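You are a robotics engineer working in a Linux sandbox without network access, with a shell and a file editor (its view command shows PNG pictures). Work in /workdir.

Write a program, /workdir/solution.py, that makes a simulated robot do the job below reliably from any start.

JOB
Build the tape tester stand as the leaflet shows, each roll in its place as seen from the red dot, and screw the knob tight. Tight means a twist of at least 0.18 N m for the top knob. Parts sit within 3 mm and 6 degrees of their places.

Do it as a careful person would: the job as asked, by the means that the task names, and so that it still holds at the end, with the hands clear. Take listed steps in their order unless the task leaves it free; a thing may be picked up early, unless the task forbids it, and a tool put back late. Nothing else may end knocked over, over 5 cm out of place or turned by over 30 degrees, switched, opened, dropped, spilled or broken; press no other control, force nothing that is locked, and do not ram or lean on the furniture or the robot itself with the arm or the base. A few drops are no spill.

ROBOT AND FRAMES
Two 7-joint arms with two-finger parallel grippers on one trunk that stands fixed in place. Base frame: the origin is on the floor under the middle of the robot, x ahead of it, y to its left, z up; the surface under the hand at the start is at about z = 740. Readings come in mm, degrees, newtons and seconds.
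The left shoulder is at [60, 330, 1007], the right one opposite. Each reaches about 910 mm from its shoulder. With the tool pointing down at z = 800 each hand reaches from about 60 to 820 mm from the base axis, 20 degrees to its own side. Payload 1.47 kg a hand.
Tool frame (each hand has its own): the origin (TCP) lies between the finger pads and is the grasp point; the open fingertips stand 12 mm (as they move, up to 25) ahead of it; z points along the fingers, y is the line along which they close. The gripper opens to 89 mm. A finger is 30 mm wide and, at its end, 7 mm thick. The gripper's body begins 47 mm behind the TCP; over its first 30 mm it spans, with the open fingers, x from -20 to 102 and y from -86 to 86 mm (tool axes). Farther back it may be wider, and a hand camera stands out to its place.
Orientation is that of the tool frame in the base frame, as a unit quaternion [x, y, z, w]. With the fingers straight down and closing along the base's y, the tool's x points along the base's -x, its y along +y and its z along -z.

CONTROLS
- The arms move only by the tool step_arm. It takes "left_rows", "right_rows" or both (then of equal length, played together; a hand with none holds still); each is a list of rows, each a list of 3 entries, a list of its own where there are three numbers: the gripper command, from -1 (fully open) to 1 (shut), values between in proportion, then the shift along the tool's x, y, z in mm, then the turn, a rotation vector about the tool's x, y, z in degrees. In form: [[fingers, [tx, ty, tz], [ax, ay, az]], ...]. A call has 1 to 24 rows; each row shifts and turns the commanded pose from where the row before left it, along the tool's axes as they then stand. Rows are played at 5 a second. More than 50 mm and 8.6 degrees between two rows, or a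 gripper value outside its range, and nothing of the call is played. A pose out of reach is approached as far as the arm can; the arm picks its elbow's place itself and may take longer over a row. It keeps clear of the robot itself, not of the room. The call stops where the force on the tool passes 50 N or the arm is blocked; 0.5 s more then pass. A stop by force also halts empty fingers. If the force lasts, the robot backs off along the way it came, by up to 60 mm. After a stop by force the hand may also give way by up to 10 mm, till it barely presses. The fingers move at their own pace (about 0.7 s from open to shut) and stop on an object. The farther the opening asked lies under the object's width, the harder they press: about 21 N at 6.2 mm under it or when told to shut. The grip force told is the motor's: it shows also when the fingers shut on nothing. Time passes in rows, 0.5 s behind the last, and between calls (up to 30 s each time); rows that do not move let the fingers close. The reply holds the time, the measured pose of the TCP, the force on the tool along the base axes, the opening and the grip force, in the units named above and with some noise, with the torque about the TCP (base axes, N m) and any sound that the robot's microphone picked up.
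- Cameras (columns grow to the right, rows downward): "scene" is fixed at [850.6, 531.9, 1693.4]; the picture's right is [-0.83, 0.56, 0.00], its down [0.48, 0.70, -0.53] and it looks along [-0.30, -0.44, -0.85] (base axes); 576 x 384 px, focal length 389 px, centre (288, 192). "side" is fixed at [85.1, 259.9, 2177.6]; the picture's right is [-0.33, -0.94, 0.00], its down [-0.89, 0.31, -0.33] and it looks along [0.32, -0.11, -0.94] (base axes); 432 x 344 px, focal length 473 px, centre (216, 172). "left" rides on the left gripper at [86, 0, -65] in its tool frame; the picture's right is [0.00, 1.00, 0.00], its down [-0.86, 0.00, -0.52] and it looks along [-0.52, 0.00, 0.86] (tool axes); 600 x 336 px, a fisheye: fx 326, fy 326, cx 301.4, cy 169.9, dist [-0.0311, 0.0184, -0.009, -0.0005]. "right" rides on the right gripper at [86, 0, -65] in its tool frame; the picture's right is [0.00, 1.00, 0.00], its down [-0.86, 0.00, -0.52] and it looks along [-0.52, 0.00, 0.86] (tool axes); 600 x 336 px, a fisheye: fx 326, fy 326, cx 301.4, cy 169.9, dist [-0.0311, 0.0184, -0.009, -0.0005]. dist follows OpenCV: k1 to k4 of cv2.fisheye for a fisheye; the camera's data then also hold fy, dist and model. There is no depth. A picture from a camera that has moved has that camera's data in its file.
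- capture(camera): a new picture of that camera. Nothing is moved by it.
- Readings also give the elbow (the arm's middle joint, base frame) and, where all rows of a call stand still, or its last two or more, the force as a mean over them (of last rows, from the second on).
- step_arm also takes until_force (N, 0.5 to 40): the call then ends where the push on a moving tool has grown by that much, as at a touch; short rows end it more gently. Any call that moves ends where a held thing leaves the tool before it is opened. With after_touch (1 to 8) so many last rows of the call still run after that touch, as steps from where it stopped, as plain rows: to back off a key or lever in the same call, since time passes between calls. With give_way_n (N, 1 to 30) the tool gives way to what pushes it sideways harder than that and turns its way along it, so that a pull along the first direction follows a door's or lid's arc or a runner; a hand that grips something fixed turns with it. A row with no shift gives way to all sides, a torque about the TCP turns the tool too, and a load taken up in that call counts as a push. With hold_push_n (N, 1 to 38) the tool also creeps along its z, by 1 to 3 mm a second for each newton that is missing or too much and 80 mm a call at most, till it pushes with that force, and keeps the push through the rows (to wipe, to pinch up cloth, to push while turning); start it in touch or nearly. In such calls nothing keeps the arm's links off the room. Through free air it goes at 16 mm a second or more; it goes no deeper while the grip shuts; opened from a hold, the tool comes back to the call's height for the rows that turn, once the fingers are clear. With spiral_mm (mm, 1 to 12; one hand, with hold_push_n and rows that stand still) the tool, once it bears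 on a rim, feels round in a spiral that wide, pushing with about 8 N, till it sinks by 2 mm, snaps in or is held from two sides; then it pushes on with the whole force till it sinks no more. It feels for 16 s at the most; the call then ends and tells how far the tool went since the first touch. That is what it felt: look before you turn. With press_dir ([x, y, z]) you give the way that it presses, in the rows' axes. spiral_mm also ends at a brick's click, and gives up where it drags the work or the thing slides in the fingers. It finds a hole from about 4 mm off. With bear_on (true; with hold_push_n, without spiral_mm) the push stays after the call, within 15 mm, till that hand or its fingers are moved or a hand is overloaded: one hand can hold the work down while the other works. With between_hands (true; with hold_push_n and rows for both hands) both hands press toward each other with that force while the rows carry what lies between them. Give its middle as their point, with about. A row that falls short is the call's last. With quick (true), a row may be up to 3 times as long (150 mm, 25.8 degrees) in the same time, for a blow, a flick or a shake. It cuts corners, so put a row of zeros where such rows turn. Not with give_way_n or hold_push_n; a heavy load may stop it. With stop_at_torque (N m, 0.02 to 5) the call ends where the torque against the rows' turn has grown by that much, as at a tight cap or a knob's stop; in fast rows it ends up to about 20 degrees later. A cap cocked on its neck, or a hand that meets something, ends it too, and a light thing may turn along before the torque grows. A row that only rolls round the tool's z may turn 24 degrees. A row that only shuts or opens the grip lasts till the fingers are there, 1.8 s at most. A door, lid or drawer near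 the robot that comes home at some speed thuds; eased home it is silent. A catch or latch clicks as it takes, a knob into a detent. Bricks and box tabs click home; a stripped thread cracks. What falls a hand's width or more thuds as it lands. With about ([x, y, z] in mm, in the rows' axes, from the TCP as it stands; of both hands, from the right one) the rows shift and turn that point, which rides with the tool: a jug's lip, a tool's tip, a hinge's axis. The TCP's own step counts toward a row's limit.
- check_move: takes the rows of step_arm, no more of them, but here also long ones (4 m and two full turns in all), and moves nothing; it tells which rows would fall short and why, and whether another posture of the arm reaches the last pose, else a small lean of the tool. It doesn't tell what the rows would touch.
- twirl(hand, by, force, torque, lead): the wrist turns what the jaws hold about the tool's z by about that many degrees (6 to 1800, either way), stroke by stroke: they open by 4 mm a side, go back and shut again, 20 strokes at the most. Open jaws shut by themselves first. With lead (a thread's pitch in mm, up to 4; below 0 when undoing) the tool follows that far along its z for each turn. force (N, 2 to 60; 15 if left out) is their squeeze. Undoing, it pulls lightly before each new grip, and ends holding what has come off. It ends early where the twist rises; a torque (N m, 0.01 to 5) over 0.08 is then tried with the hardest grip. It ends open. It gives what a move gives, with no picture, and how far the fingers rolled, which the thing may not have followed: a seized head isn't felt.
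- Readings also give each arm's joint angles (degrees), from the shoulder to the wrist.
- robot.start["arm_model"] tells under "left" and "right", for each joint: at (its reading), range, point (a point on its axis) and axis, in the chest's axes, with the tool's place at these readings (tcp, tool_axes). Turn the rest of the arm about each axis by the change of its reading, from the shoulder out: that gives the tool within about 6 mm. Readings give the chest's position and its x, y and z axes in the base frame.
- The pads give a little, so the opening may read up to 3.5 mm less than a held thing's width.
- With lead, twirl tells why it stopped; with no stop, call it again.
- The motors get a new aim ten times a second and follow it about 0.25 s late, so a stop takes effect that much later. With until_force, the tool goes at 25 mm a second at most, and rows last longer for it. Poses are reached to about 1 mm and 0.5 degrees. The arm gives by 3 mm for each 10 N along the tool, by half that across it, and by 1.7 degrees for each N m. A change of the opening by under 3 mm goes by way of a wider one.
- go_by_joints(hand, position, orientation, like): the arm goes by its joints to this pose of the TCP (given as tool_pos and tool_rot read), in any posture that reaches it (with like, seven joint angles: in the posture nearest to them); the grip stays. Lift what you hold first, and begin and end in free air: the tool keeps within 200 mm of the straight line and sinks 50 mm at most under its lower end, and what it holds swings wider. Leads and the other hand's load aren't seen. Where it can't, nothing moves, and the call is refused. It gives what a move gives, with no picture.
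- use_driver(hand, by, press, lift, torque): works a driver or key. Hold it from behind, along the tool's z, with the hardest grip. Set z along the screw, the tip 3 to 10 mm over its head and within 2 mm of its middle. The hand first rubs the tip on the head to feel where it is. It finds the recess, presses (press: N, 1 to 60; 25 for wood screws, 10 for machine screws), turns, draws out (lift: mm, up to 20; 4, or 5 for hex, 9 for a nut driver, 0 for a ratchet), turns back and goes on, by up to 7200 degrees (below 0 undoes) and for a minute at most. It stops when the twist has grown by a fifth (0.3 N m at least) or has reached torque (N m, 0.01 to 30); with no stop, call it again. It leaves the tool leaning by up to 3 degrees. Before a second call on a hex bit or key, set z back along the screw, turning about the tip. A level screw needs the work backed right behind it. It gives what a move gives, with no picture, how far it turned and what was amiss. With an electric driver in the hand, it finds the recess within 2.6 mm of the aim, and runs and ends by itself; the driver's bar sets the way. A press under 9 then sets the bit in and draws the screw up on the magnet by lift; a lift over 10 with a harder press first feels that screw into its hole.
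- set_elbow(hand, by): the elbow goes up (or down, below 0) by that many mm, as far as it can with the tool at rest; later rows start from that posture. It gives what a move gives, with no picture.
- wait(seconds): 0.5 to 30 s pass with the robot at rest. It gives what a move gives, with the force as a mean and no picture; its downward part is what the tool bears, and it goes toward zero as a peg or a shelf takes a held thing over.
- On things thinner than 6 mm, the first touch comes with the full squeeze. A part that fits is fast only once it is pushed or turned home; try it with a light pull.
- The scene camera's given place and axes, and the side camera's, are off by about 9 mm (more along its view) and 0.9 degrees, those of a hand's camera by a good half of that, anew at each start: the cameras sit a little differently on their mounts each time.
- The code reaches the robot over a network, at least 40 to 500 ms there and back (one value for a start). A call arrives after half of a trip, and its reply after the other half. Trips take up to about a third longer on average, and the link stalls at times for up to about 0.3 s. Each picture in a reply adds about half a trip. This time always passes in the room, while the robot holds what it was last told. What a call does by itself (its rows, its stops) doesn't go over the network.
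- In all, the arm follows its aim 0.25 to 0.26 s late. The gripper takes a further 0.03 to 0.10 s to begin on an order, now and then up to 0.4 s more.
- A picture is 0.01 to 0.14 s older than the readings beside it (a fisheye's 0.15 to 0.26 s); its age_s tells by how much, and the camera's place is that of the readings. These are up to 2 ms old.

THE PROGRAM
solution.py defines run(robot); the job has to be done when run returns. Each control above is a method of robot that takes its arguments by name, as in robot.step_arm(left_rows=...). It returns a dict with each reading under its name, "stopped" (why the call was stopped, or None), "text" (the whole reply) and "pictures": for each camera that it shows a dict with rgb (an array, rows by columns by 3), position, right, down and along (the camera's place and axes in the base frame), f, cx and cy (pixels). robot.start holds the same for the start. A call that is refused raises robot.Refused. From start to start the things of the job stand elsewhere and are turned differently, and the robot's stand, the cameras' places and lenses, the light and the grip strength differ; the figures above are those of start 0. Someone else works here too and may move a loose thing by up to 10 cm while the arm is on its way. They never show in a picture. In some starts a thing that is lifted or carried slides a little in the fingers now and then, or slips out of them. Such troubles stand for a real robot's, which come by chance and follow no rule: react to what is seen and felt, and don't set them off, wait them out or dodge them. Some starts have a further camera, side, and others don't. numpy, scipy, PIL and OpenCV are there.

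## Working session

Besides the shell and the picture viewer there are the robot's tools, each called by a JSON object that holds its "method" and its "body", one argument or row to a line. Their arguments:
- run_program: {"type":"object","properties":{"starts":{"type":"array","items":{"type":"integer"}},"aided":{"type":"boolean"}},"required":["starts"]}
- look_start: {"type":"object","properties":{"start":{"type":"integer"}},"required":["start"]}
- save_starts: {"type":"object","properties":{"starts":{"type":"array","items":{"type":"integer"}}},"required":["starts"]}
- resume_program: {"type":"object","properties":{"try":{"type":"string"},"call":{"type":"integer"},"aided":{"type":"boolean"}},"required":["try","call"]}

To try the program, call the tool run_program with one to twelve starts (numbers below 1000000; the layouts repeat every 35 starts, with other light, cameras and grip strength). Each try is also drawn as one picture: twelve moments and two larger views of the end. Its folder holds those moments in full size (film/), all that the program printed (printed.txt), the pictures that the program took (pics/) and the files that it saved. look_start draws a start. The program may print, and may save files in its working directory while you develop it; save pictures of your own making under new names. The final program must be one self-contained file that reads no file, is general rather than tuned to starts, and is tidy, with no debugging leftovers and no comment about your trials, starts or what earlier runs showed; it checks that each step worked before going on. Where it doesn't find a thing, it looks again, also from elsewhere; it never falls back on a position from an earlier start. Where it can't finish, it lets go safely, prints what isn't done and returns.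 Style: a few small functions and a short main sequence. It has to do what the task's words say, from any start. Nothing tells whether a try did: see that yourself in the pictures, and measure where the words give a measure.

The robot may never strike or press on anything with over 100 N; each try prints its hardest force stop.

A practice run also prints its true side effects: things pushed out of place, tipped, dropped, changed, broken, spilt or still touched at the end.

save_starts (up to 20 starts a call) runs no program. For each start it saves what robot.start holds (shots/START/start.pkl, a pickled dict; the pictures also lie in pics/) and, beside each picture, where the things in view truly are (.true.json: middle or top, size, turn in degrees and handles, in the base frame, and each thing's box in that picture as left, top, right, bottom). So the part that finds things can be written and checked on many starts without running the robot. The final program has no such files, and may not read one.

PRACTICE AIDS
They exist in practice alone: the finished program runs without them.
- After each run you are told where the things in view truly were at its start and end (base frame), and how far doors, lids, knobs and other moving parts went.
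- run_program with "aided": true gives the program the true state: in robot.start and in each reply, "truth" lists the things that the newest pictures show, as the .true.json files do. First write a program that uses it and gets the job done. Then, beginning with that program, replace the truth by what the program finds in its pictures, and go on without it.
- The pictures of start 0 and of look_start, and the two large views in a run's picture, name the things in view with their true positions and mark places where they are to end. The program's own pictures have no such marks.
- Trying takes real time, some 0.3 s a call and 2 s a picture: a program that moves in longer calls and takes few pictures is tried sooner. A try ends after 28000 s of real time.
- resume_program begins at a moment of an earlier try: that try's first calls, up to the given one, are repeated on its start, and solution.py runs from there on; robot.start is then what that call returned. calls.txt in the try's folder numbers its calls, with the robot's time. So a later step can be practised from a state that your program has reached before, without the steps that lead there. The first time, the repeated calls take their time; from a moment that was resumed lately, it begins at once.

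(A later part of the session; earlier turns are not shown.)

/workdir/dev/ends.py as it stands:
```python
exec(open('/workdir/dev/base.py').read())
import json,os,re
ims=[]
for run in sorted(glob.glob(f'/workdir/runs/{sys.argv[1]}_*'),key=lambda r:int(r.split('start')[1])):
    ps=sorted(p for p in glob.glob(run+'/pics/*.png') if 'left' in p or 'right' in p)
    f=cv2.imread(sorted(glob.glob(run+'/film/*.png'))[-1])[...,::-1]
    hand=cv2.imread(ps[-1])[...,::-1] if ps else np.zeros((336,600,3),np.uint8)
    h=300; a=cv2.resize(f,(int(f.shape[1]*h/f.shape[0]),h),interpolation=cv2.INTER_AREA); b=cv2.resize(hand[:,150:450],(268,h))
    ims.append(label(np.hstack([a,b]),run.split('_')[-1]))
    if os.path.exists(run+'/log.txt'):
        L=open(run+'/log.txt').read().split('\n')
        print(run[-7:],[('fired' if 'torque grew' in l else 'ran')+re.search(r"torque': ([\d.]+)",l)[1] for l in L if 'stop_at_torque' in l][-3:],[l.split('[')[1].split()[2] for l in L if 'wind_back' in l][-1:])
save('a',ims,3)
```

{"method": "run_program", "body": {
  "starts": [68,69,70,71,72,73,74,75,76,77,78,79]
}}

```text
start 68: the program ran to its end; ended at 1298 s after 714 calls; force stops 0; side effects: none; picture: runs/040_start68/film.png
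truly, at the start (base frame, mm): tester stand foot middle [453.0, -45.0, 817.0], turned -105.0 degrees; wooden peg middle [536.0, 295.0, 763.0], turned 46.0 degrees; red tester roll middle [461.0, -335.0, 750.0], turned -97.0 degrees; wooden peg middle [648.0, 404.0, 759.0], turned -88.0 degrees; yellow tester roll middle [567.0, -237.0, 754.0], turned -88.0 degrees; wooden peg middle [819.0, 239.0, 759.0], turned 72.0 degrees; green tester roll middle [682.0, -201.0, 754.0], turned 120.0 degrees; wooden peg middle [799.0, 299.0, 759.0], turned -158.0 degrees; blue tester roll middle [711.0, -339.0, 754.0], turned 163.0 degrees; round shelf middle [703.0, 78.0, 765.0], turned -92.0 degrees; wooden peg middle [442.0, 178.0, 759.0], turned 1.0 degrees; pink tester roll middle [815.0, -300.0, 750.0], turned 50.0 degrees; wooden peg middle [745.0, -105.0, 759.0], turned 144.0 degrees; orange tester roll middle [592.0, -334.0, 754.0], turned -23.0 degrees; wooden peg middle [617.0, 228.0, 763.0], turned 113.0 degrees; teal tester roll middle [594.0, -485.0, 750.0], turned -13.0 degrees
truly, at the end (base frame, mm): tester stand foot middle [454.0, -43.0, 817.0], turned -105.0 degrees; wooden peg middle [477.0, -81.0, 858.0], turned 95.0 degrees; red tester roll middle [430.0, 1.0, 774.0], turned -57.0 degrees; wooden peg middle [492.0, -21.0, 858.0], turned -1.0 degrees; yellow tester roll middle [412.0, -69.0, 774.0], turned 12.0 degrees; wooden peg middle [429.0, 1.0, 773.0], turned -19.0 degrees; green tester roll middle [481.0, -87.0, 774.0], turned 140.0 degrees; wooden peg middle [498.0, -17.0, 773.0], turned 112.0 degrees; blue tester roll middle [498.0, -16.0, 774.0], turned 15.0 degrees; round shelf middle [455.0, -43.0, 859.0], turned -105.0 degrees; wooden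 peg middle [417.0, -65.0, 858.0], turned -40.0 degrees; pink tester roll middle [433.0, -5.0, 859.0], turned 140.0 degrees; wooden peg middle [480.0, -87.0, 773.0], turned -136.0 degrees; orange tester roll middle [417.0, -63.0, 859.0], turned 47.0 degrees; wooden peg middle [411.0, -69.0, 773.0], turned 103.0 degrees; teal tester roll middle [478.0, -82.0, 859.0], turned 3.0 degrees
Setback: the peg is not where it was.
Setback: the peg is not seen in its place.
The stand is built and the knob is tight.

start 69: the program ran to its end; ended at 1314 s after 696 calls; force stops 0; side effects: none; picture: runs/040_start69/film.png
truly, at the start (base frame, mm): tester stand foot middle [485.0, 200.0, 817.0], turned -85.0 degrees; wooden peg middle [480.0, 507.0, 759.0], turned -35.0 degrees; red tester roll middle [385.0, -80.0, 750.0], turned 13.0 degrees; wooden peg middle [808.0, 314.0, 759.0], turned -81.0 degrees; yellow tester roll middle [718.0, -309.0, 750.0], turned -88.0 degrees; wooden peg middle [599.0, 381.0, 763.0], turned 25.0 degrees; green tester roll middle [553.0, -133.0, 754.0], turned -118.0 degrees; wooden peg middle [822.0, 376.0, 759.0], turned 7.0 degrees; blue tester roll middle [625.0, -83.0, 754.0], turned -81.0 degrees; round shelf middle [686.0, 175.0, 765.0], turned -89.0 degrees; wooden peg middle [714.0, 513.0, 759.0], turned -142.0 degrees; pink tester roll middle [462.0, 45.0, 750.0], turned -56.0 degrees; wooden peg middle [871.0, 307.0, 759.0], turned -46.0 degrees; orange tester roll middle [618.0, 56.0, 750.0], turned -6.0 degrees; wooden peg middle [451.0, 349.0, 759.0], turned 160.0 degrees; teal tester roll middle [536.0, 62.0, 750.0], turned -166.0 degrees
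truly, at the end (base frame, mm): tester stand foot middle [432.0, 245.0, 817.0], turned -83.0 degrees; wooden peg middle [405.0, 210.0, 858.0], turned 34.0 degrees; red tester roll middle [392.0, 276.0, 774.0], turned 55.0 degrees; wooden peg middle [466.0, 217.0, 858.0], turned -102.0 degrees; yellow tester roll middle [400.0, 205.0, 774.0], turned 33.0 degrees; wooden peg middle [472.0, 214.0, 773.0], turned 66.0 degrees; green tester roll middle [472.0, 215.0, 774.0], turned -7.0 degrees; wooden peg middle [392.0, 276.0, 773.0], turned -112.0 degrees; blue tester roll middle [463.0, 285.0, 774.0], turned -110.0 degrees; round shelf middle [432.0, 244.0, 859.0], turned -84.0 degrees; wooden peg middle [463.0, 285.0, 773.0], turned 89.0 degrees; pink tester roll middle [398.0, 272.0, 859.0], turned -16.0 degrees; wooden peg middle [398.0, 272.0, 858.0], turned -66.0 degrees; orange tester roll middle [405.0, 211.0, 859.0], turned 14.0 degrees; wooden peg middle [459.0, 278.0, 858.0], turned -60.0 degrees; teal tester roll middle [466.0, 217.0, 859.0], turned -137.0 degrees
Setback: the foot is not where it was.
The stand is built and the knob is tight.

start 70: the program ran to its end; ended at 1268 s after 672 calls; force stops 0; side effects: none; picture: runs/040_start70/film.png
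truly, at the start (base frame, mm): tester stand foot middle [523.0, 44.0, 817.0], turned -88.0 degrees; wooden peg middle [527.0, 314.0, 763.0], turned -164.0 degrees; red tester roll middle [756.0, -23.0, 750.0], turned 89.0 degrees; wooden peg middle [644.0, 390.0, 763.0], turned -135.0 degrees; yellow tester roll middle [704.0, -351.0, 750.0], turned 175.0 degrees; wooden peg middle [406.0, 326.0, 759.0], turned 48.0 degrees; green tester roll middle [471.0, -166.0, 750.0], turned -62.0 degrees; wooden peg middle [585.0, 199.0, 759.0], turned -97.0 degrees; blue tester roll middle [696.0, -124.0, 754.0], turned 29.0 degrees; round shelf middle [699.0, 175.0, 765.0], turned -90.0 degrees; wooden peg middle [390.0, 82.0, 759.0], turned 165.0 degrees; pink tester roll middle [380.0, -57.0, 750.0], turned -41.0 degrees; wooden peg middle [403.0, 185.0, 759.0], turned -131.0 degrees; orange tester roll middle [721.0, -262.0, 754.0], turned -111.0 degrees; wooden peg middle [676.0, -20.0, 759.0], turned 32.0 degrees; teal tester roll middle [389.0, -228.0, 750.0], turned 129.0 degrees
truly, at the end (base frame, mm): tester stand foot middle [522.0, 44.0, 817.0], turned -87.0 degrees; wooden peg middle [490.0, 73.0, 858.0], turned 126.0 degrees; red tester roll middle [484.0, 78.0, 774.0], turned -10.0 degrees; wooden peg middle [551.0, 76.0, 858.0], turned -170.0 degrees; yellow tester roll middle [488.0, 8.0, 774.0], turned -64.0 degrees; wooden peg middle [484.0, 79.0, 773.0], turned -81.0 degrees; green tester roll middle [560.0, 10.0, 774.0], turned 67.0 degrees; wooden peg middle [556.0, 82.0, 773.0], turned 144.0 degrees; blue tester roll middle [556.0, 81.0, 774.0], turned -34.0 degrees; round shelf middle [522.0, 44.0, 859.0], turned -88.0 degrees; wooden peg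 middle [555.0, 14.0, 858.0], turned 84.0 degrees; pink tester roll middle [489.0, 74.0, 859.0], turned 109.0 degrees; wooden peg middle [492.0, 12.0, 858.0], turned -135.0 degrees; orange tester roll middle [493.0, 13.0, 859.0], turned -11.0 degrees; wooden peg middle [488.0, 7.0, 773.0], turned 94.0 degrees; teal tester roll middle [555.0, 14.0, 859.0], turned 155.0 degrees
Setback: the roll has left the fingers.
The stand is built and the knob is tight.

start 71: the program ran to its end; ended at 1252 s after 673 calls; force stops 0; side effects: none; picture: runs/040_start71/film.png
truly, at the start (base frame, mm): tester stand foot middle [504.0, 101.0, 817.0], turned 10.0 degrees; wooden peg middle [395.0, 281.0, 759.0], turned 174.0 degrees; red tester roll middle [346.0, -186.0, 750.0], turned 29.0 degrees; wooden peg middle [661.0, 432.0, 763.0], turned -124.0 degrees; yellow tester roll middle [759.0, 99.0, 750.0], turned 108.0 degrees; wooden peg middle [592.0, 311.0, 759.0], turned 43.0 degrees; green tester roll middle [555.0, 237.0, 750.0], turned -157.0 degrees; wooden peg middle [891.0, 440.0, 759.0], turned -72.0 degrees; blue tester roll middle [839.0, -145.0, 750.0], turned -59.0 degrees; round shelf middle [695.0, 229.0, 765.0], turned -91.0 degrees; wooden peg middle [459.0, 379.0, 759.0], turned -172.0 degrees; pink tester roll middle [624.0, -52.0, 754.0], turned -16.0 degrees; wooden peg middle [595.0, 543.0, 759.0], turned 20.0 degrees; orange tester roll middle [533.0, -304.0, 750.0], turned -110.0 degrees; wooden peg middle [696.0, 120.0, 759.0], turned 98.0 degrees; teal tester roll middle [560.0, -61.0, 754.0], turned -90.0 degrees
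truly, at the end (base frame, mm): tester stand foot middle [505.0, 101.0, 817.0], turned 10.0 degrees; wooden peg middle [475.0, 60.0, 773.0], turned -108.0 degrees; red tester roll middle [475.0, 61.0, 774.0], turned 40.0 degrees; wooden peg middle [534.0, 142.0, 773.0], turned 97.0 degrees; yellow tester roll middle [546.0, 73.0, 774.0], turned -113.0 degrees; wooden peg middle [469.0, 125.0, 858.0], turned -68.0 degrees; green tester roll middle [535.0, 141.0, 774.0], turned 171.0 degrees; wooden peg middle [480.0, 65.0, 858.0], turned -13.0 degrees; blue tester roll middle [464.0, 129.0, 774.0], turned -69.0 degrees; round shelf middle [505.0, 101.0, 859.0], turned -170.0 degrees; wooden peg middle [541.0, 75.0, 858.0], turned 107.0 degrees; pink tester roll middle [480.0, 66.0, 859.0], turned -37.0 degrees; wooden peg middle [463.0, 130.0, 773.0], turned -43.0 degrees; orange tester roll middle [542.0, 76.0, 859.0], turned -82.0 degrees; wooden peg middle [546.0, 72.0, 773.0], turned -123.0 degrees; teal tester roll middle [528.0, 137.0, 859.0], turned -168.0 degrees
Setback: the peg has left the fingers.
The stand is built and the knob is tight.

start 72: the program ran to its end; ended at 1378 s after 749 calls; force stops 0; side effects: none; picture: runs/040_start72/film.png
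truly, at the start (base frame, mm): tester stand foot middle [609.0, 55.0, 817.0], turned -90.0 degrees; wooden peg middle [469.0, 208.0, 759.0], turned -5.0 degrees; red tester roll middle [510.0, -173.0, 750.0], turned -92.0 degrees; wooden peg middle [400.0, 334.0, 759.0], turned -87.0 degrees; yellow tester roll middle [726.0, -232.0, 754.0], turned -37.0 degrees; wooden peg middle [879.0, 402.0, 759.0], turned 23.0 degrees; green tester roll middle [549.0, 177.0, 750.0], turned 144.0 degrees; wooden peg middle [435.0, 265.0, 759.0], turned 149.0 degrees; blue tester roll middle [520.0, -72.0, 750.0], turned 157.0 degrees; round shelf middle [759.0, 164.0, 765.0], turned -89.0 degrees; wooden peg middle [515.0, 380.0, 759.0], turned 37.0 degrees; pink tester roll middle [864.0, -323.0, 750.0], turned -6.0 degrees; wooden peg middle [497.0, 94.0, 759.0], turned -22.0 degrees; orange tester roll middle [632.0, -131.0, 754.0], turned 19.0 degrees; wooden peg middle [771.0, 397.0, 763.0], turned -49.0 degrees; teal tester roll middle [774.0, -19.0, 750.0], turned 11.0 degrees
truly, at the end (base frame, mm): tester stand foot middle [610.0, 56.0, 817.0], turned -91.0 degrees; wooden peg middle [579.0, 25.0, 858.0], turned 94.0 degrees; red tester roll middle [575.0, 92.0, 774.0], turned -93.0 degrees; wooden peg middle [646.0, 92.0, 773.0], turned -49.0 degrees; yellow tester roll middle [574.0, 22.0, 774.0], turned 68.0 degrees; wooden peg middle [575.0, 92.0, 773.0], turned 22.0 degrees; green tester roll middle [645.0, 21.0, 774.0], turned 174.0 degrees; wooden peg middle [645.0, 20.0, 773.0], turned 160.0 degrees; blue tester roll middle [647.0, 92.0, 774.0], turned 56.0 degrees; round shelf middle [610.0, 56.0, 859.0], turned -90.0 degrees; wooden peg middle [641.0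, 25.0, 858.0], turned -54.0 degrees; pink tester roll middle [580.0, 88.0, 859.0], turned -47.0 degrees; wooden peg middle [580.0, 87.0, 858.0], turned -100.0 degrees; orange tester roll middle [580.0, 26.0, 859.0], turned 98.0 degrees; wooden peg middle [574.0, 21.0, 773.0], turned -101.0 degrees; teal tester roll middle [641.0, 24.0, 859.0], turned 10.0 degrees
Setback: the peg is not seen in its place.
Setback: the peg has left the fingers.
The stand is built and the knob is tight.

start 73: the program ran to its end; ended at 1293 s after 662 calls; force stops 0; side effects: none; picture: runs/040_start73/film.png
truly, at the start (base frame, mm): tester stand foot middle [559.0, 105.0, 817.0], turned -90.0 degrees; wooden peg middle [413.0, 389.0, 759.0], turned 35.0 degrees; red tester roll middle [832.0, -186.0, 750.0], turned 106.0 degrees; wooden peg middle [397.0, 193.0, 759.0], turned 85.0 degrees; yellow tester roll middle [373.0, 2.0, 750.0], turned -165.0 degrees; wooden peg middle [514.0, 477.0, 759.0], turned 13.0 degrees; green tester roll middle [646.0, -98.0, 754.0], turned 96.0 degrees; wooden peg middle [747.0, 510.0, 759.0], turned 165.0 degrees; blue tester roll middle [377.0, -117.0, 750.0], turned 141.0 degrees; round shelf middle [707.0, 206.0, 765.0], turned -91.0 degrees; wooden peg middle [421.0, 333.0, 759.0], turned 172.0 degrees; pink tester roll middle [549.0, -121.0, 754.0], turned 172.0 degrees; wooden peg middle [430.0, 149.0, 759.0], turned 89.0 degrees; orange tester roll middle [733.0, 26.0, 750.0], turned -151.0 degrees; wooden peg middle [834.0, 358.0, 759.0], turned -143.0 degrees; teal tester roll middle [450.0, -41.0, 750.0], turned -50.0 degrees
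truly, at the end (base frame, mm): tester stand foot middle [558.0, 104.0, 817.0], turned -91.0 degrees; wooden peg middle [595.0, 139.0, 773.0], turned -116.0 degrees; red tester roll middle [524.0, 142.0, 774.0], turned 85.0 degrees; wooden peg middle [590.0, 72.0, 858.0], turned 32.0 degrees; yellow tester roll middle [523.0, 68.0, 774.0], turned -56.0 degrees; wooden peg middle [591.0, 135.0, 858.0], turned 123.0 degrees; green tester roll middle [595.0, 67.0, 774.0], turned -146.0 degrees; wooden peg middle [522.0, 68.0, 773.0], turned 124.0 degrees; blue tester roll middle [594.0, 138.0, 774.0], turned 50.0 degrees; round shelf middle [559.0, 104.0, 859.0], turned -1.0 degrees; wooden peg middle [528.0, 74.0, 858.0], turned 165.0 degrees; pink tester roll middle [529.0, 135.0, 859.0], turned -48.0 degrees; wooden peg middle [523.0, 141.0, 773.0], turned 88.0 degrees; orange tester roll middle [528.0, 74.0, 859.0], turned -72.0 degrees; wooden peg middle [529.0, 136.0, 858.0], turned -143.0 degrees; teal tester roll middle [591.0, 72.0, 859.0], turned -10.0 degrees
Setback: the peg is not where it was.
The stand is built and the knob is tight.

start 74: the program ran to its end; ended at 1395 s after 657 calls; force stops 0; side effects: none; picture: runs/040_start74/film.png
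truly, at the start (base frame, mm): tester stand foot middle [500.0, -26.0, 817.0], turned 58.0 degrees; wooden peg middle [526.0, 376.0, 759.0], turned 61.0 degrees; red tester roll middle [547.0, -291.0, 754.0], turned -154.0 degrees; wooden peg middle [543.0, 283.0, 763.0], turned -43.0 degrees; yellow tester roll middle [397.0, -196.0, 750.0], turned -151.0 degrees; wooden peg middle [697.0, 348.0, 759.0], turned 91.0 degrees; green tester roll middle [598.0, -367.0, 754.0], turned 174.0 degrees; wooden peg middle [604.0, 373.0, 759.0], turned -16.0 degrees; blue tester roll middle [646.0, -468.0, 750.0], turned 122.0 degrees; round shelf middle [709.0, 80.0, 765.0], turned -94.0 degrees; wooden peg middle [451.0, 143.0, 759.0], turned -104.0 degrees; pink tester roll middle [479.0, -188.0, 750.0], turned -10.0 degrees; wooden peg middle [780.0, 399.0, 759.0], turned 55.0 degrees; orange tester roll middle [851.0, -305.0, 750.0], turned 127.0 degrees; wooden peg middle [812.0, 233.0, 759.0], turned 56.0 degrees; teal tester roll middle [466.0, -297.0, 750.0], turned -2.0 degrees
truly, at the end (base frame, mm): tester stand foot middle [501.0, -25.0, 817.0], turned 57.0 degrees; wooden peg middle [512.0, -75.0, 773.0], turned 61.0 degrees; red tester roll middle [513.0, -74.0, 774.0], turned 115.0 degrees; wooden peg middle [544.0, -15.0, 858.0], turned -104.0 degrees; yellow tester roll middle [550.0, -14.0, 774.0], turned -172.0 degrees; wooden peg middle [511.0, -67.0, 858.0], turned 77.0 degrees; green tester roll middle [491.0, 24.0, 774.0], turned -156.0 degrees; wooden peg middle [491.0, 24.0, 773.0], turned -58.0 degrees; blue tester roll middle [453.0, -36.0, 774.0], turned 72.0 degrees; round shelf middle [501.0, -25.0, 859.0], turned -122.0 degrees; wooden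 peg middle [491.0, 18.0, 858.0], turned -23.0 degrees; pink tester roll middle [511.0, -67.0, 859.0], turned 129.0 degrees; wooden peg middle [459.0, -34.0, 858.0], turned 62.0 degrees; orange tester roll middle [544.0, -15.0, 859.0], turned 116.0 degrees; wooden peg middle [451.0, -36.0, 773.0], turned 102.0 degrees; teal tester roll middle [491.0, 19.0, 859.0], turned 147.0 degrees
Setback: the peg is not where it was.
The stand is built and the knob is tight.

start 75: the program ran to its end; ended at 1258 s after 650 calls; force stops 0; side effects: none; picture: runs/040_start75/film.png
truly, at the start (base frame, mm): tester stand foot middle [508.0, 109.0, 817.0], turned 115.0 degrees; wooden peg middle [502.0, 467.0, 759.0], turned 15.0 degrees; red tester roll middle [724.0, -151.0, 754.0], turned 46.0 degrees; wooden peg middle [517.0, 563.0, 759.0], turned -24.0 degrees; yellow tester roll middle [433.0, -303.0, 750.0], turned -65.0 degrees; wooden peg middle [598.0, 269.0, 759.0], turned 57.0 degrees; green tester roll middle [358.0, -20.0, 750.0], turned -145.0 degrees; wooden peg middle [717.0, 368.0, 763.0], turned -151.0 degrees; blue tester roll middle [713.0, -227.0, 754.0], turned 160.0 degrees; round shelf middle [704.0, 231.0, 765.0], turned -92.0 degrees; wooden peg middle [447.0, 366.0, 759.0], turned 15.0 degrees; pink tester roll middle [562.0, -57.0, 754.0], turned -132.0 degrees; wooden peg middle [450.0, 276.0, 759.0], turned 42.0 degrees; orange tester roll middle [724.0, -52.0, 754.0], turned 130.0 degrees; wooden peg middle [661.0, 414.0, 763.0], turned -145.0 degrees; teal tester roll middle [633.0, -194.0, 754.0], turned 71.0 degrees
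truly, at the end (base frame, mm): tester stand foot middle [509.0, 112.0, 817.0], turned 111.0 degrees; wooden peg middle [549.0, 94.0, 858.0], turned 12.0 degrees; red tester roll middle [554.0, 92.0, 774.0], turned 172.0 degrees; wooden peg middle [489.0, 66.0, 773.0], turned 8.0 degrees; yellow tester roll middle [531.0, 158.0, 774.0], turned -158.0 degrees; wooden peg middle [463.0, 133.0, 773.0], turned 123.0 degrees; green tester roll middle [464.0, 133.0, 774.0], turned 121.0 degrees; wooden peg middle [492.0, 72.0, 858.0], turned -172.0 degrees; blue tester roll middle [489.0, 67.0, 774.0], turned -64.0 degrees; round shelf middle [509.0, 111.0, 859.0], turned -69.0 degrees; wooden peg middle [527.0, 152.0, 858.0], turned 13.0 degrees; pink tester roll middle [550.0, 95.0, 859.0], turned 84.0 degrees; wooden peg middle [469.0, 130.0, 858.0], turned -10.0 degrees; orange tester roll middle [526.0, 152.0, 859.0], turned -143.0 degrees; wooden peg middle [530.0, 158.0, 773.0], turned 172.0 degrees; teal tester roll middle [470.0, 129.0, 859.0], turned 97.0 degrees
The stand is built and the knob is tight.

start 76: the program ran to its end; ended at 1015 s after 583 calls; force stops 0; side effects: none; picture: runs/040_start76/film.png
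truly, at the start (base frame, mm): tester stand foot middle [586.0, -27.0, 817.0], turned -91.0 degrees; wooden peg middle [624.0, 391.0, 759.0], turned -137.0 degrees; red tester roll middle [655.0, -457.0, 750.0], turned -2.0 degrees; wooden peg middle [604.0, 94.0, 759.0], turned -95.0 degrees; yellow tester roll middle [648.0, -181.0, 754.0], turned 171.0 degrees; wooden peg middle [682.0, 351.0, 759.0], turned -33.0 degrees; green tester roll middle [760.0, -360.0, 754.0], turned -94.0 degrees; wooden peg middle [705.0, -31.0, 759.0], turned 141.0 degrees; blue tester roll middle [757.0, -267.0, 754.0], turned -104.0 degrees; round shelf middle [755.0, 88.0, 765.0], turned -90.0 degrees; wooden peg middle [769.0, 232.0, 763.0], turned 101.0 degrees; pink tester roll middle [641.0, -319.0, 754.0], turned -179.0 degrees; wooden peg middle [506.0, 317.0, 759.0], turned -160.0 degrees; orange tester roll middle [451.0, -396.0, 750.0], turned 141.0 degrees; wooden peg middle [904.0, 223.0, 759.0], turned 156.0 degrees; teal tester roll middle [613.0, -247.0, 754.0], turned 103.0 degrees
truly, at the end (base frame, mm): tester stand foot middle [588.0, -29.0, 817.0], turned -91.0 degrees; wooden peg middle [555.0, -30.0, 777.0], turned -177.0 degrees; red tester roll middle [655.0, -457.0, 750.0], turned -2.0 degrees; wooden peg middle [604.0, 94.0, 759.0], turned -95.0 degrees; yellow tester roll middle [648.0, -181.0, 754.0], turned 171.0 degrees; wooden peg middle [624.0, 6.0, 773.0], turned -74.0 degrees; green tester roll middle [760.0, -360.0, 754.0], turned -94.0 degrees; wooden peg middle [705.0, -31.0, 759.0], turned 141.0 degrees; blue tester roll middle [757.0, -267.0, 754.0], turned -104.0 degrees; round shelf middle [755.0, 88.0, 765.0], turned -90.0 degrees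; wooden peg middle [550.0, -66.0, 774.0], turned 92.0 degrees; pink tester roll middle [641.0, -319.0, 754.0], turned -179.0 degrees; wooden peg middle [623.0, -66.0, 773.0], turned -131.0 degrees; orange tester roll middle [451.0, -396.0, 750.0], turned 141.0 degrees; wooden peg middle [904.0, 223.0, 759.0], turned 156.0 degrees; teal tester roll middle [613.0, -247.0, 754.0], turned 103.0 degrees
Setback: the peg is not seen in its place.
Setback: the peg is not where it was.
Setback: no hand can get at the peg.
Setback: the peg is not where it was.
Setback: the peg has left the fingers.
Setback: the peg is not seen in its place.
Setback: no hand can get at the peg.
Setback: no hand can get at the peg.
Setback: no hand can get at the peg.
Setback: no hand can get at the peg.
Setback: no hand can get at the peg.
Setback: no hand can get at the peg.
Setback: no hand can get at the peg.
Setback: no hand can get at the peg.
Setback: no hand can get at the peg.
Not done: peg, yellow, green, blue, red, shelf, peg, peg, peg, peg, orange, teal, purple, pink, knob

start 77: the program ran to its end; ended at 1169 s after 639 calls; force stops 0; side effects: none; picture: runs/040_start77/film.png
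truly, at the start (base frame, mm): tester stand foot middle [559.0, -45.0, 817.0], turned -90.0 degrees; wooden peg middle [612.0, 387.0, 759.0], turned 131.0 degrees; red tester roll middle [717.0, -465.0, 750.0], turned 27.0 degrees; wooden peg middle [411.0, 170.0, 759.0], turned -150.0 degrees; yellow tester roll middle [687.0, -289.0, 754.0], turned 28.0 degrees; wooden peg middle [492.0, 71.0, 759.0], turned 8.0 degrees; green tester roll middle [691.0, -115.0, 750.0], turned 33.0 degrees; wooden peg middle [500.0, 341.0, 759.0], turned -67.0 degrees; blue tester roll middle [681.0, -38.0, 750.0], turned 167.0 degrees; round shelf middle [699.0, 75.0, 765.0], turned -90.0 degrees; wooden peg middle [582.0, 242.0, 763.0], turned -62.0 degrees; pink tester roll middle [595.0, -313.0, 754.0], turned -139.0 degrees; wooden peg middle [698.0, 293.0, 763.0], turned -165.0 degrees; orange tester roll middle [832.0, -320.0, 750.0], turned -65.0 degrees; wooden peg middle [434.0, 280.0, 759.0], turned 35.0 degrees; teal tester roll middle [435.0, -311.0, 750.0], turned -105.0 degrees
truly, at the end (base frame, mm): tester stand foot middle [560.0, -44.0, 817.0], turned -91.0 degrees; wooden peg middle [591.0, -75.0, 858.0], turned 39.0 degrees; red tester roll middle [525.0, -8.0, 774.0], turned -3.0 degrees; wooden peg middle [525.0, -8.0, 773.0], turned -170.0 degrees; yellow tester roll middle [525.0, -80.0, 774.0], turned 68.0 degrees; wooden peg middle [597.0, -9.0, 773.0], turned -72.0 degrees; green tester roll middle [595.0, -79.0, 774.0], turned 87.0 degrees; wooden peg middle [529.0, -75.0, 858.0], turned -89.0 degrees; blue tester roll middle [597.0, -9.0, 774.0], turned 76.0 degrees; round shelf middle [560.0, -44.0, 859.0], turned -90.0 degrees; wooden peg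 middle [524.0, -80.0, 773.0], turned -102.0 degrees; pink tester roll middle [528.0, -12.0, 859.0], turned -50.0 degrees; wooden peg middle [529.0, -13.0, 858.0], turned 54.0 degrees; orange tester roll middle [529.0, -74.0, 859.0], turned -37.0 degrees; wooden peg middle [596.0, -80.0, 773.0], turned 74.0 degrees; teal tester roll middle [592.0, -75.0, 859.0], turned -76.0 degrees
The stand is built and the knob is tight.

start 78: the program ran to its end; ended at 1287 s after 643 calls; force stops 0; side effects: none; picture: runs/040_start78/film.png
truly, at the start (base frame, mm): tester stand foot middle [440.0, 124.0, 817.0], turned 174.0 degrees; wooden peg middle [705.0, 342.0, 763.0], turned -174.0 degrees; red tester roll middle [652.0, -412.0, 750.0], turned -173.0 degrees; wooden peg middle [608.0, 418.0, 759.0], turned -131.0 degrees; yellow tester roll middle [476.0, -274.0, 750.0], turned 43.0 degrees; wooden peg middle [580.0, 248.0, 763.0], turned -165.0 degrees; green tester roll middle [615.0, -32.0, 750.0], turned -46.0 degrees; wooden peg middle [778.0, 425.0, 759.0], turned 146.0 degrees; blue tester roll middle [714.0, 15.0, 750.0], turned -90.0 degrees; round shelf middle [679.0, 130.0, 765.0], turned -90.0 degrees; wooden peg middle [807.0, 316.0, 759.0], turned 55.0 degrees; pink tester roll middle [521.0, -430.0, 750.0], turned -177.0 degrees; wooden peg middle [599.0, 307.0, 763.0], turned -14.0 degrees; orange tester roll middle [370.0, -85.0, 750.0], turned -85.0 degrees; wooden peg middle [663.0, 265.0, 763.0], turned -90.0 degrees; teal tester roll middle [685.0, -238.0, 754.0], turned -29.0 degrees
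truly, at the end (base frame, mm): tester stand foot middle [441.0, 125.0, 817.0], turned 174.0 degrees; wooden peg middle [475.0, 152.0, 858.0], turned 136.0 degrees; red tester roll middle [480.0, 158.0, 774.0], turned 17.0 degrees; wooden peg middle [468.0, 91.0, 858.0], turned -152.0 degrees; yellow tester roll middle [409.0, 165.0, 774.0], turned 83.0 degrees; wooden peg middle [407.0, 98.0, 858.0], turned 124.0 degrees; green tester roll middle [402.0, 93.0, 774.0], turned -36.0 degrees; wooden peg middle [480.0, 157.0, 773.0], turned 56.0 degrees; blue tester roll middle [474.0, 86.0, 774.0], turned -41.0 degrees; round shelf middle [441.0, 125.0, 859.0], turned -97.0 degrees; wooden peg middle [473.0, 85.0, 773.0], turned 145.0 degrees; pink tester roll middle [475.0, 152.0, 859.0], turned -77.0 degrees; wooden peg middle [409.0, 165.0, 773.0], turned -144.0 degrees; orange tester roll middle [415.0, 159.0, 859.0], turned -44.0 degrees; wooden peg middle [401.0, 93.0, 773.0], turned -11.0 degrees; teal tester roll middle [407.0, 98.0, 859.0], turned 51.0 degrees
The stand is built and the knob is tight.

start 79: the program ran to its end; ended at 1269 s after 658 calls; force stops 0; side effects: none; picture: runs/040_start79/film.png
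truly, at the start (base frame, mm): tester stand foot middle [417.0, 107.0, 817.0], turned -178.0 degrees; wooden peg middle [584.0, 425.0, 763.0], turned -120.0 degrees; red tester roll middle [588.0, 131.0, 750.0], turned -130.0 degrees; wooden peg middle [695.0, 537.0, 759.0], turned 179.0 degrees; yellow tester roll middle [593.0, -161.0, 754.0], turned 178.0 degrees; wooden peg middle [722.0, 477.0, 759.0], turned 18.0 degrees; green tester roll middle [625.0, 33.0, 750.0], turned -9.0 degrees; wooden peg middle [725.0, 113.0, 759.0], turned 152.0 degrees; blue tester roll middle [560.0, -84.0, 754.0], turned 155.0 degrees; round shelf middle [708.0, 236.0, 765.0], turned -91.0 degrees; wooden peg middle [543.0, 498.0, 759.0], turned 155.0 degrees; pink tester roll middle [390.0, -192.0, 750.0], turned 8.0 degrees; wooden peg middle [514.0, 295.0, 759.0], turned -93.0 degrees; orange tester roll middle [689.0, -198.0, 754.0], turned -38.0 degrees; wooden peg middle [693.0, 347.0, 763.0], turned 100.0 degrees; teal tester roll middle [544.0, 44.0, 750.0], turned 45.0 degrees
truly, at the end (base frame, mm): tester stand foot middle [417.0, 111.0, 817.0], turned 178.0 degrees; wooden peg middle [381.0, 148.0, 773.0], turned 97.0 degrees; red tester roll middle [453.0, 145.0, 774.0], turned -163.0 degrees; wooden peg middle [451.0, 74.0, 773.0], turned -94.0 degrees; yellow tester roll middle [381.0, 147.0, 774.0], turned 158.0 degrees; wooden peg middle [448.0, 141.0, 858.0], turned 132.0 degrees; green tester roll middle [380.0, 76.0, 774.0], turned 68.0 degrees; wooden peg middle [379.0, 76.0, 773.0], turned -162.0 degrees; blue tester roll middle [451.0, 74.0, 774.0], turned -108.0 degrees; round shelf middle [416.0, 110.0, 859.0], turned -92.0 degrees; wooden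 peg middle [386.0, 142.0, 858.0], turned 14.0 degrees; pink tester roll middle [447.0, 140.0, 859.0], turned 63.0 degrees; wooden peg middle [384.0, 80.0, 858.0], turned -125.0 degrees; orange tester roll middle [386.0, 142.0, 859.0], turned -71.0 degrees; wooden peg middle [447.0, 78.0, 858.0], turned 127.0 degrees; teal tester roll middle [384.0, 80.0, 859.0], turned 52.0 degrees
Setback: the pink is not where it was.
The stand is built and the knob is tight.
```

```bash
cd /workdir && md5sum solution.py /tmp/final_v040.py && wc -l solution.py && ls && ls dev
```

```text
fd32b870529e31e6f3809ae6bb7b68cd  solution.py
fd32b870529e31e6f3809ae6bb7b68cd  /tmp/final_v040.py
1471 solution.py
__pycache__
dev
pics
runs
shots
solution.py
src
start0
view
M008.pkl
ba1.py
ba2.py
base.py
build.sh
check.py
col1.py
collect1.py
ed.py
ends.py
explore1.py
explore2.py
explore3.py
explore4.py
fk.py
geo.py
lg.sh
lib0.py
m0left.npy
meas.py
mont.py
resume.sh
setbacks.py
st_hold.py
st_ins.py
sumr.sh
t2.py
t3.py
t_cal.py
t_cover.py
t_dim.py
t_fit.py
t_plan.py
t_see.py
t_sight.py
t_stock.py
test_ik.py
v1.py
x005.npy
x007.npy
x_flip.py
x_knob.py
x_one.py
x_probe.py
x_recover.py
x_return.py
x_square.py
```

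```bash
cd /workdir && python dev/ends.py 040; ls -la view/a.png
```

```text
-rw-r--r-- 1 agent agent 3277639 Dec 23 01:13 view/a.png
```

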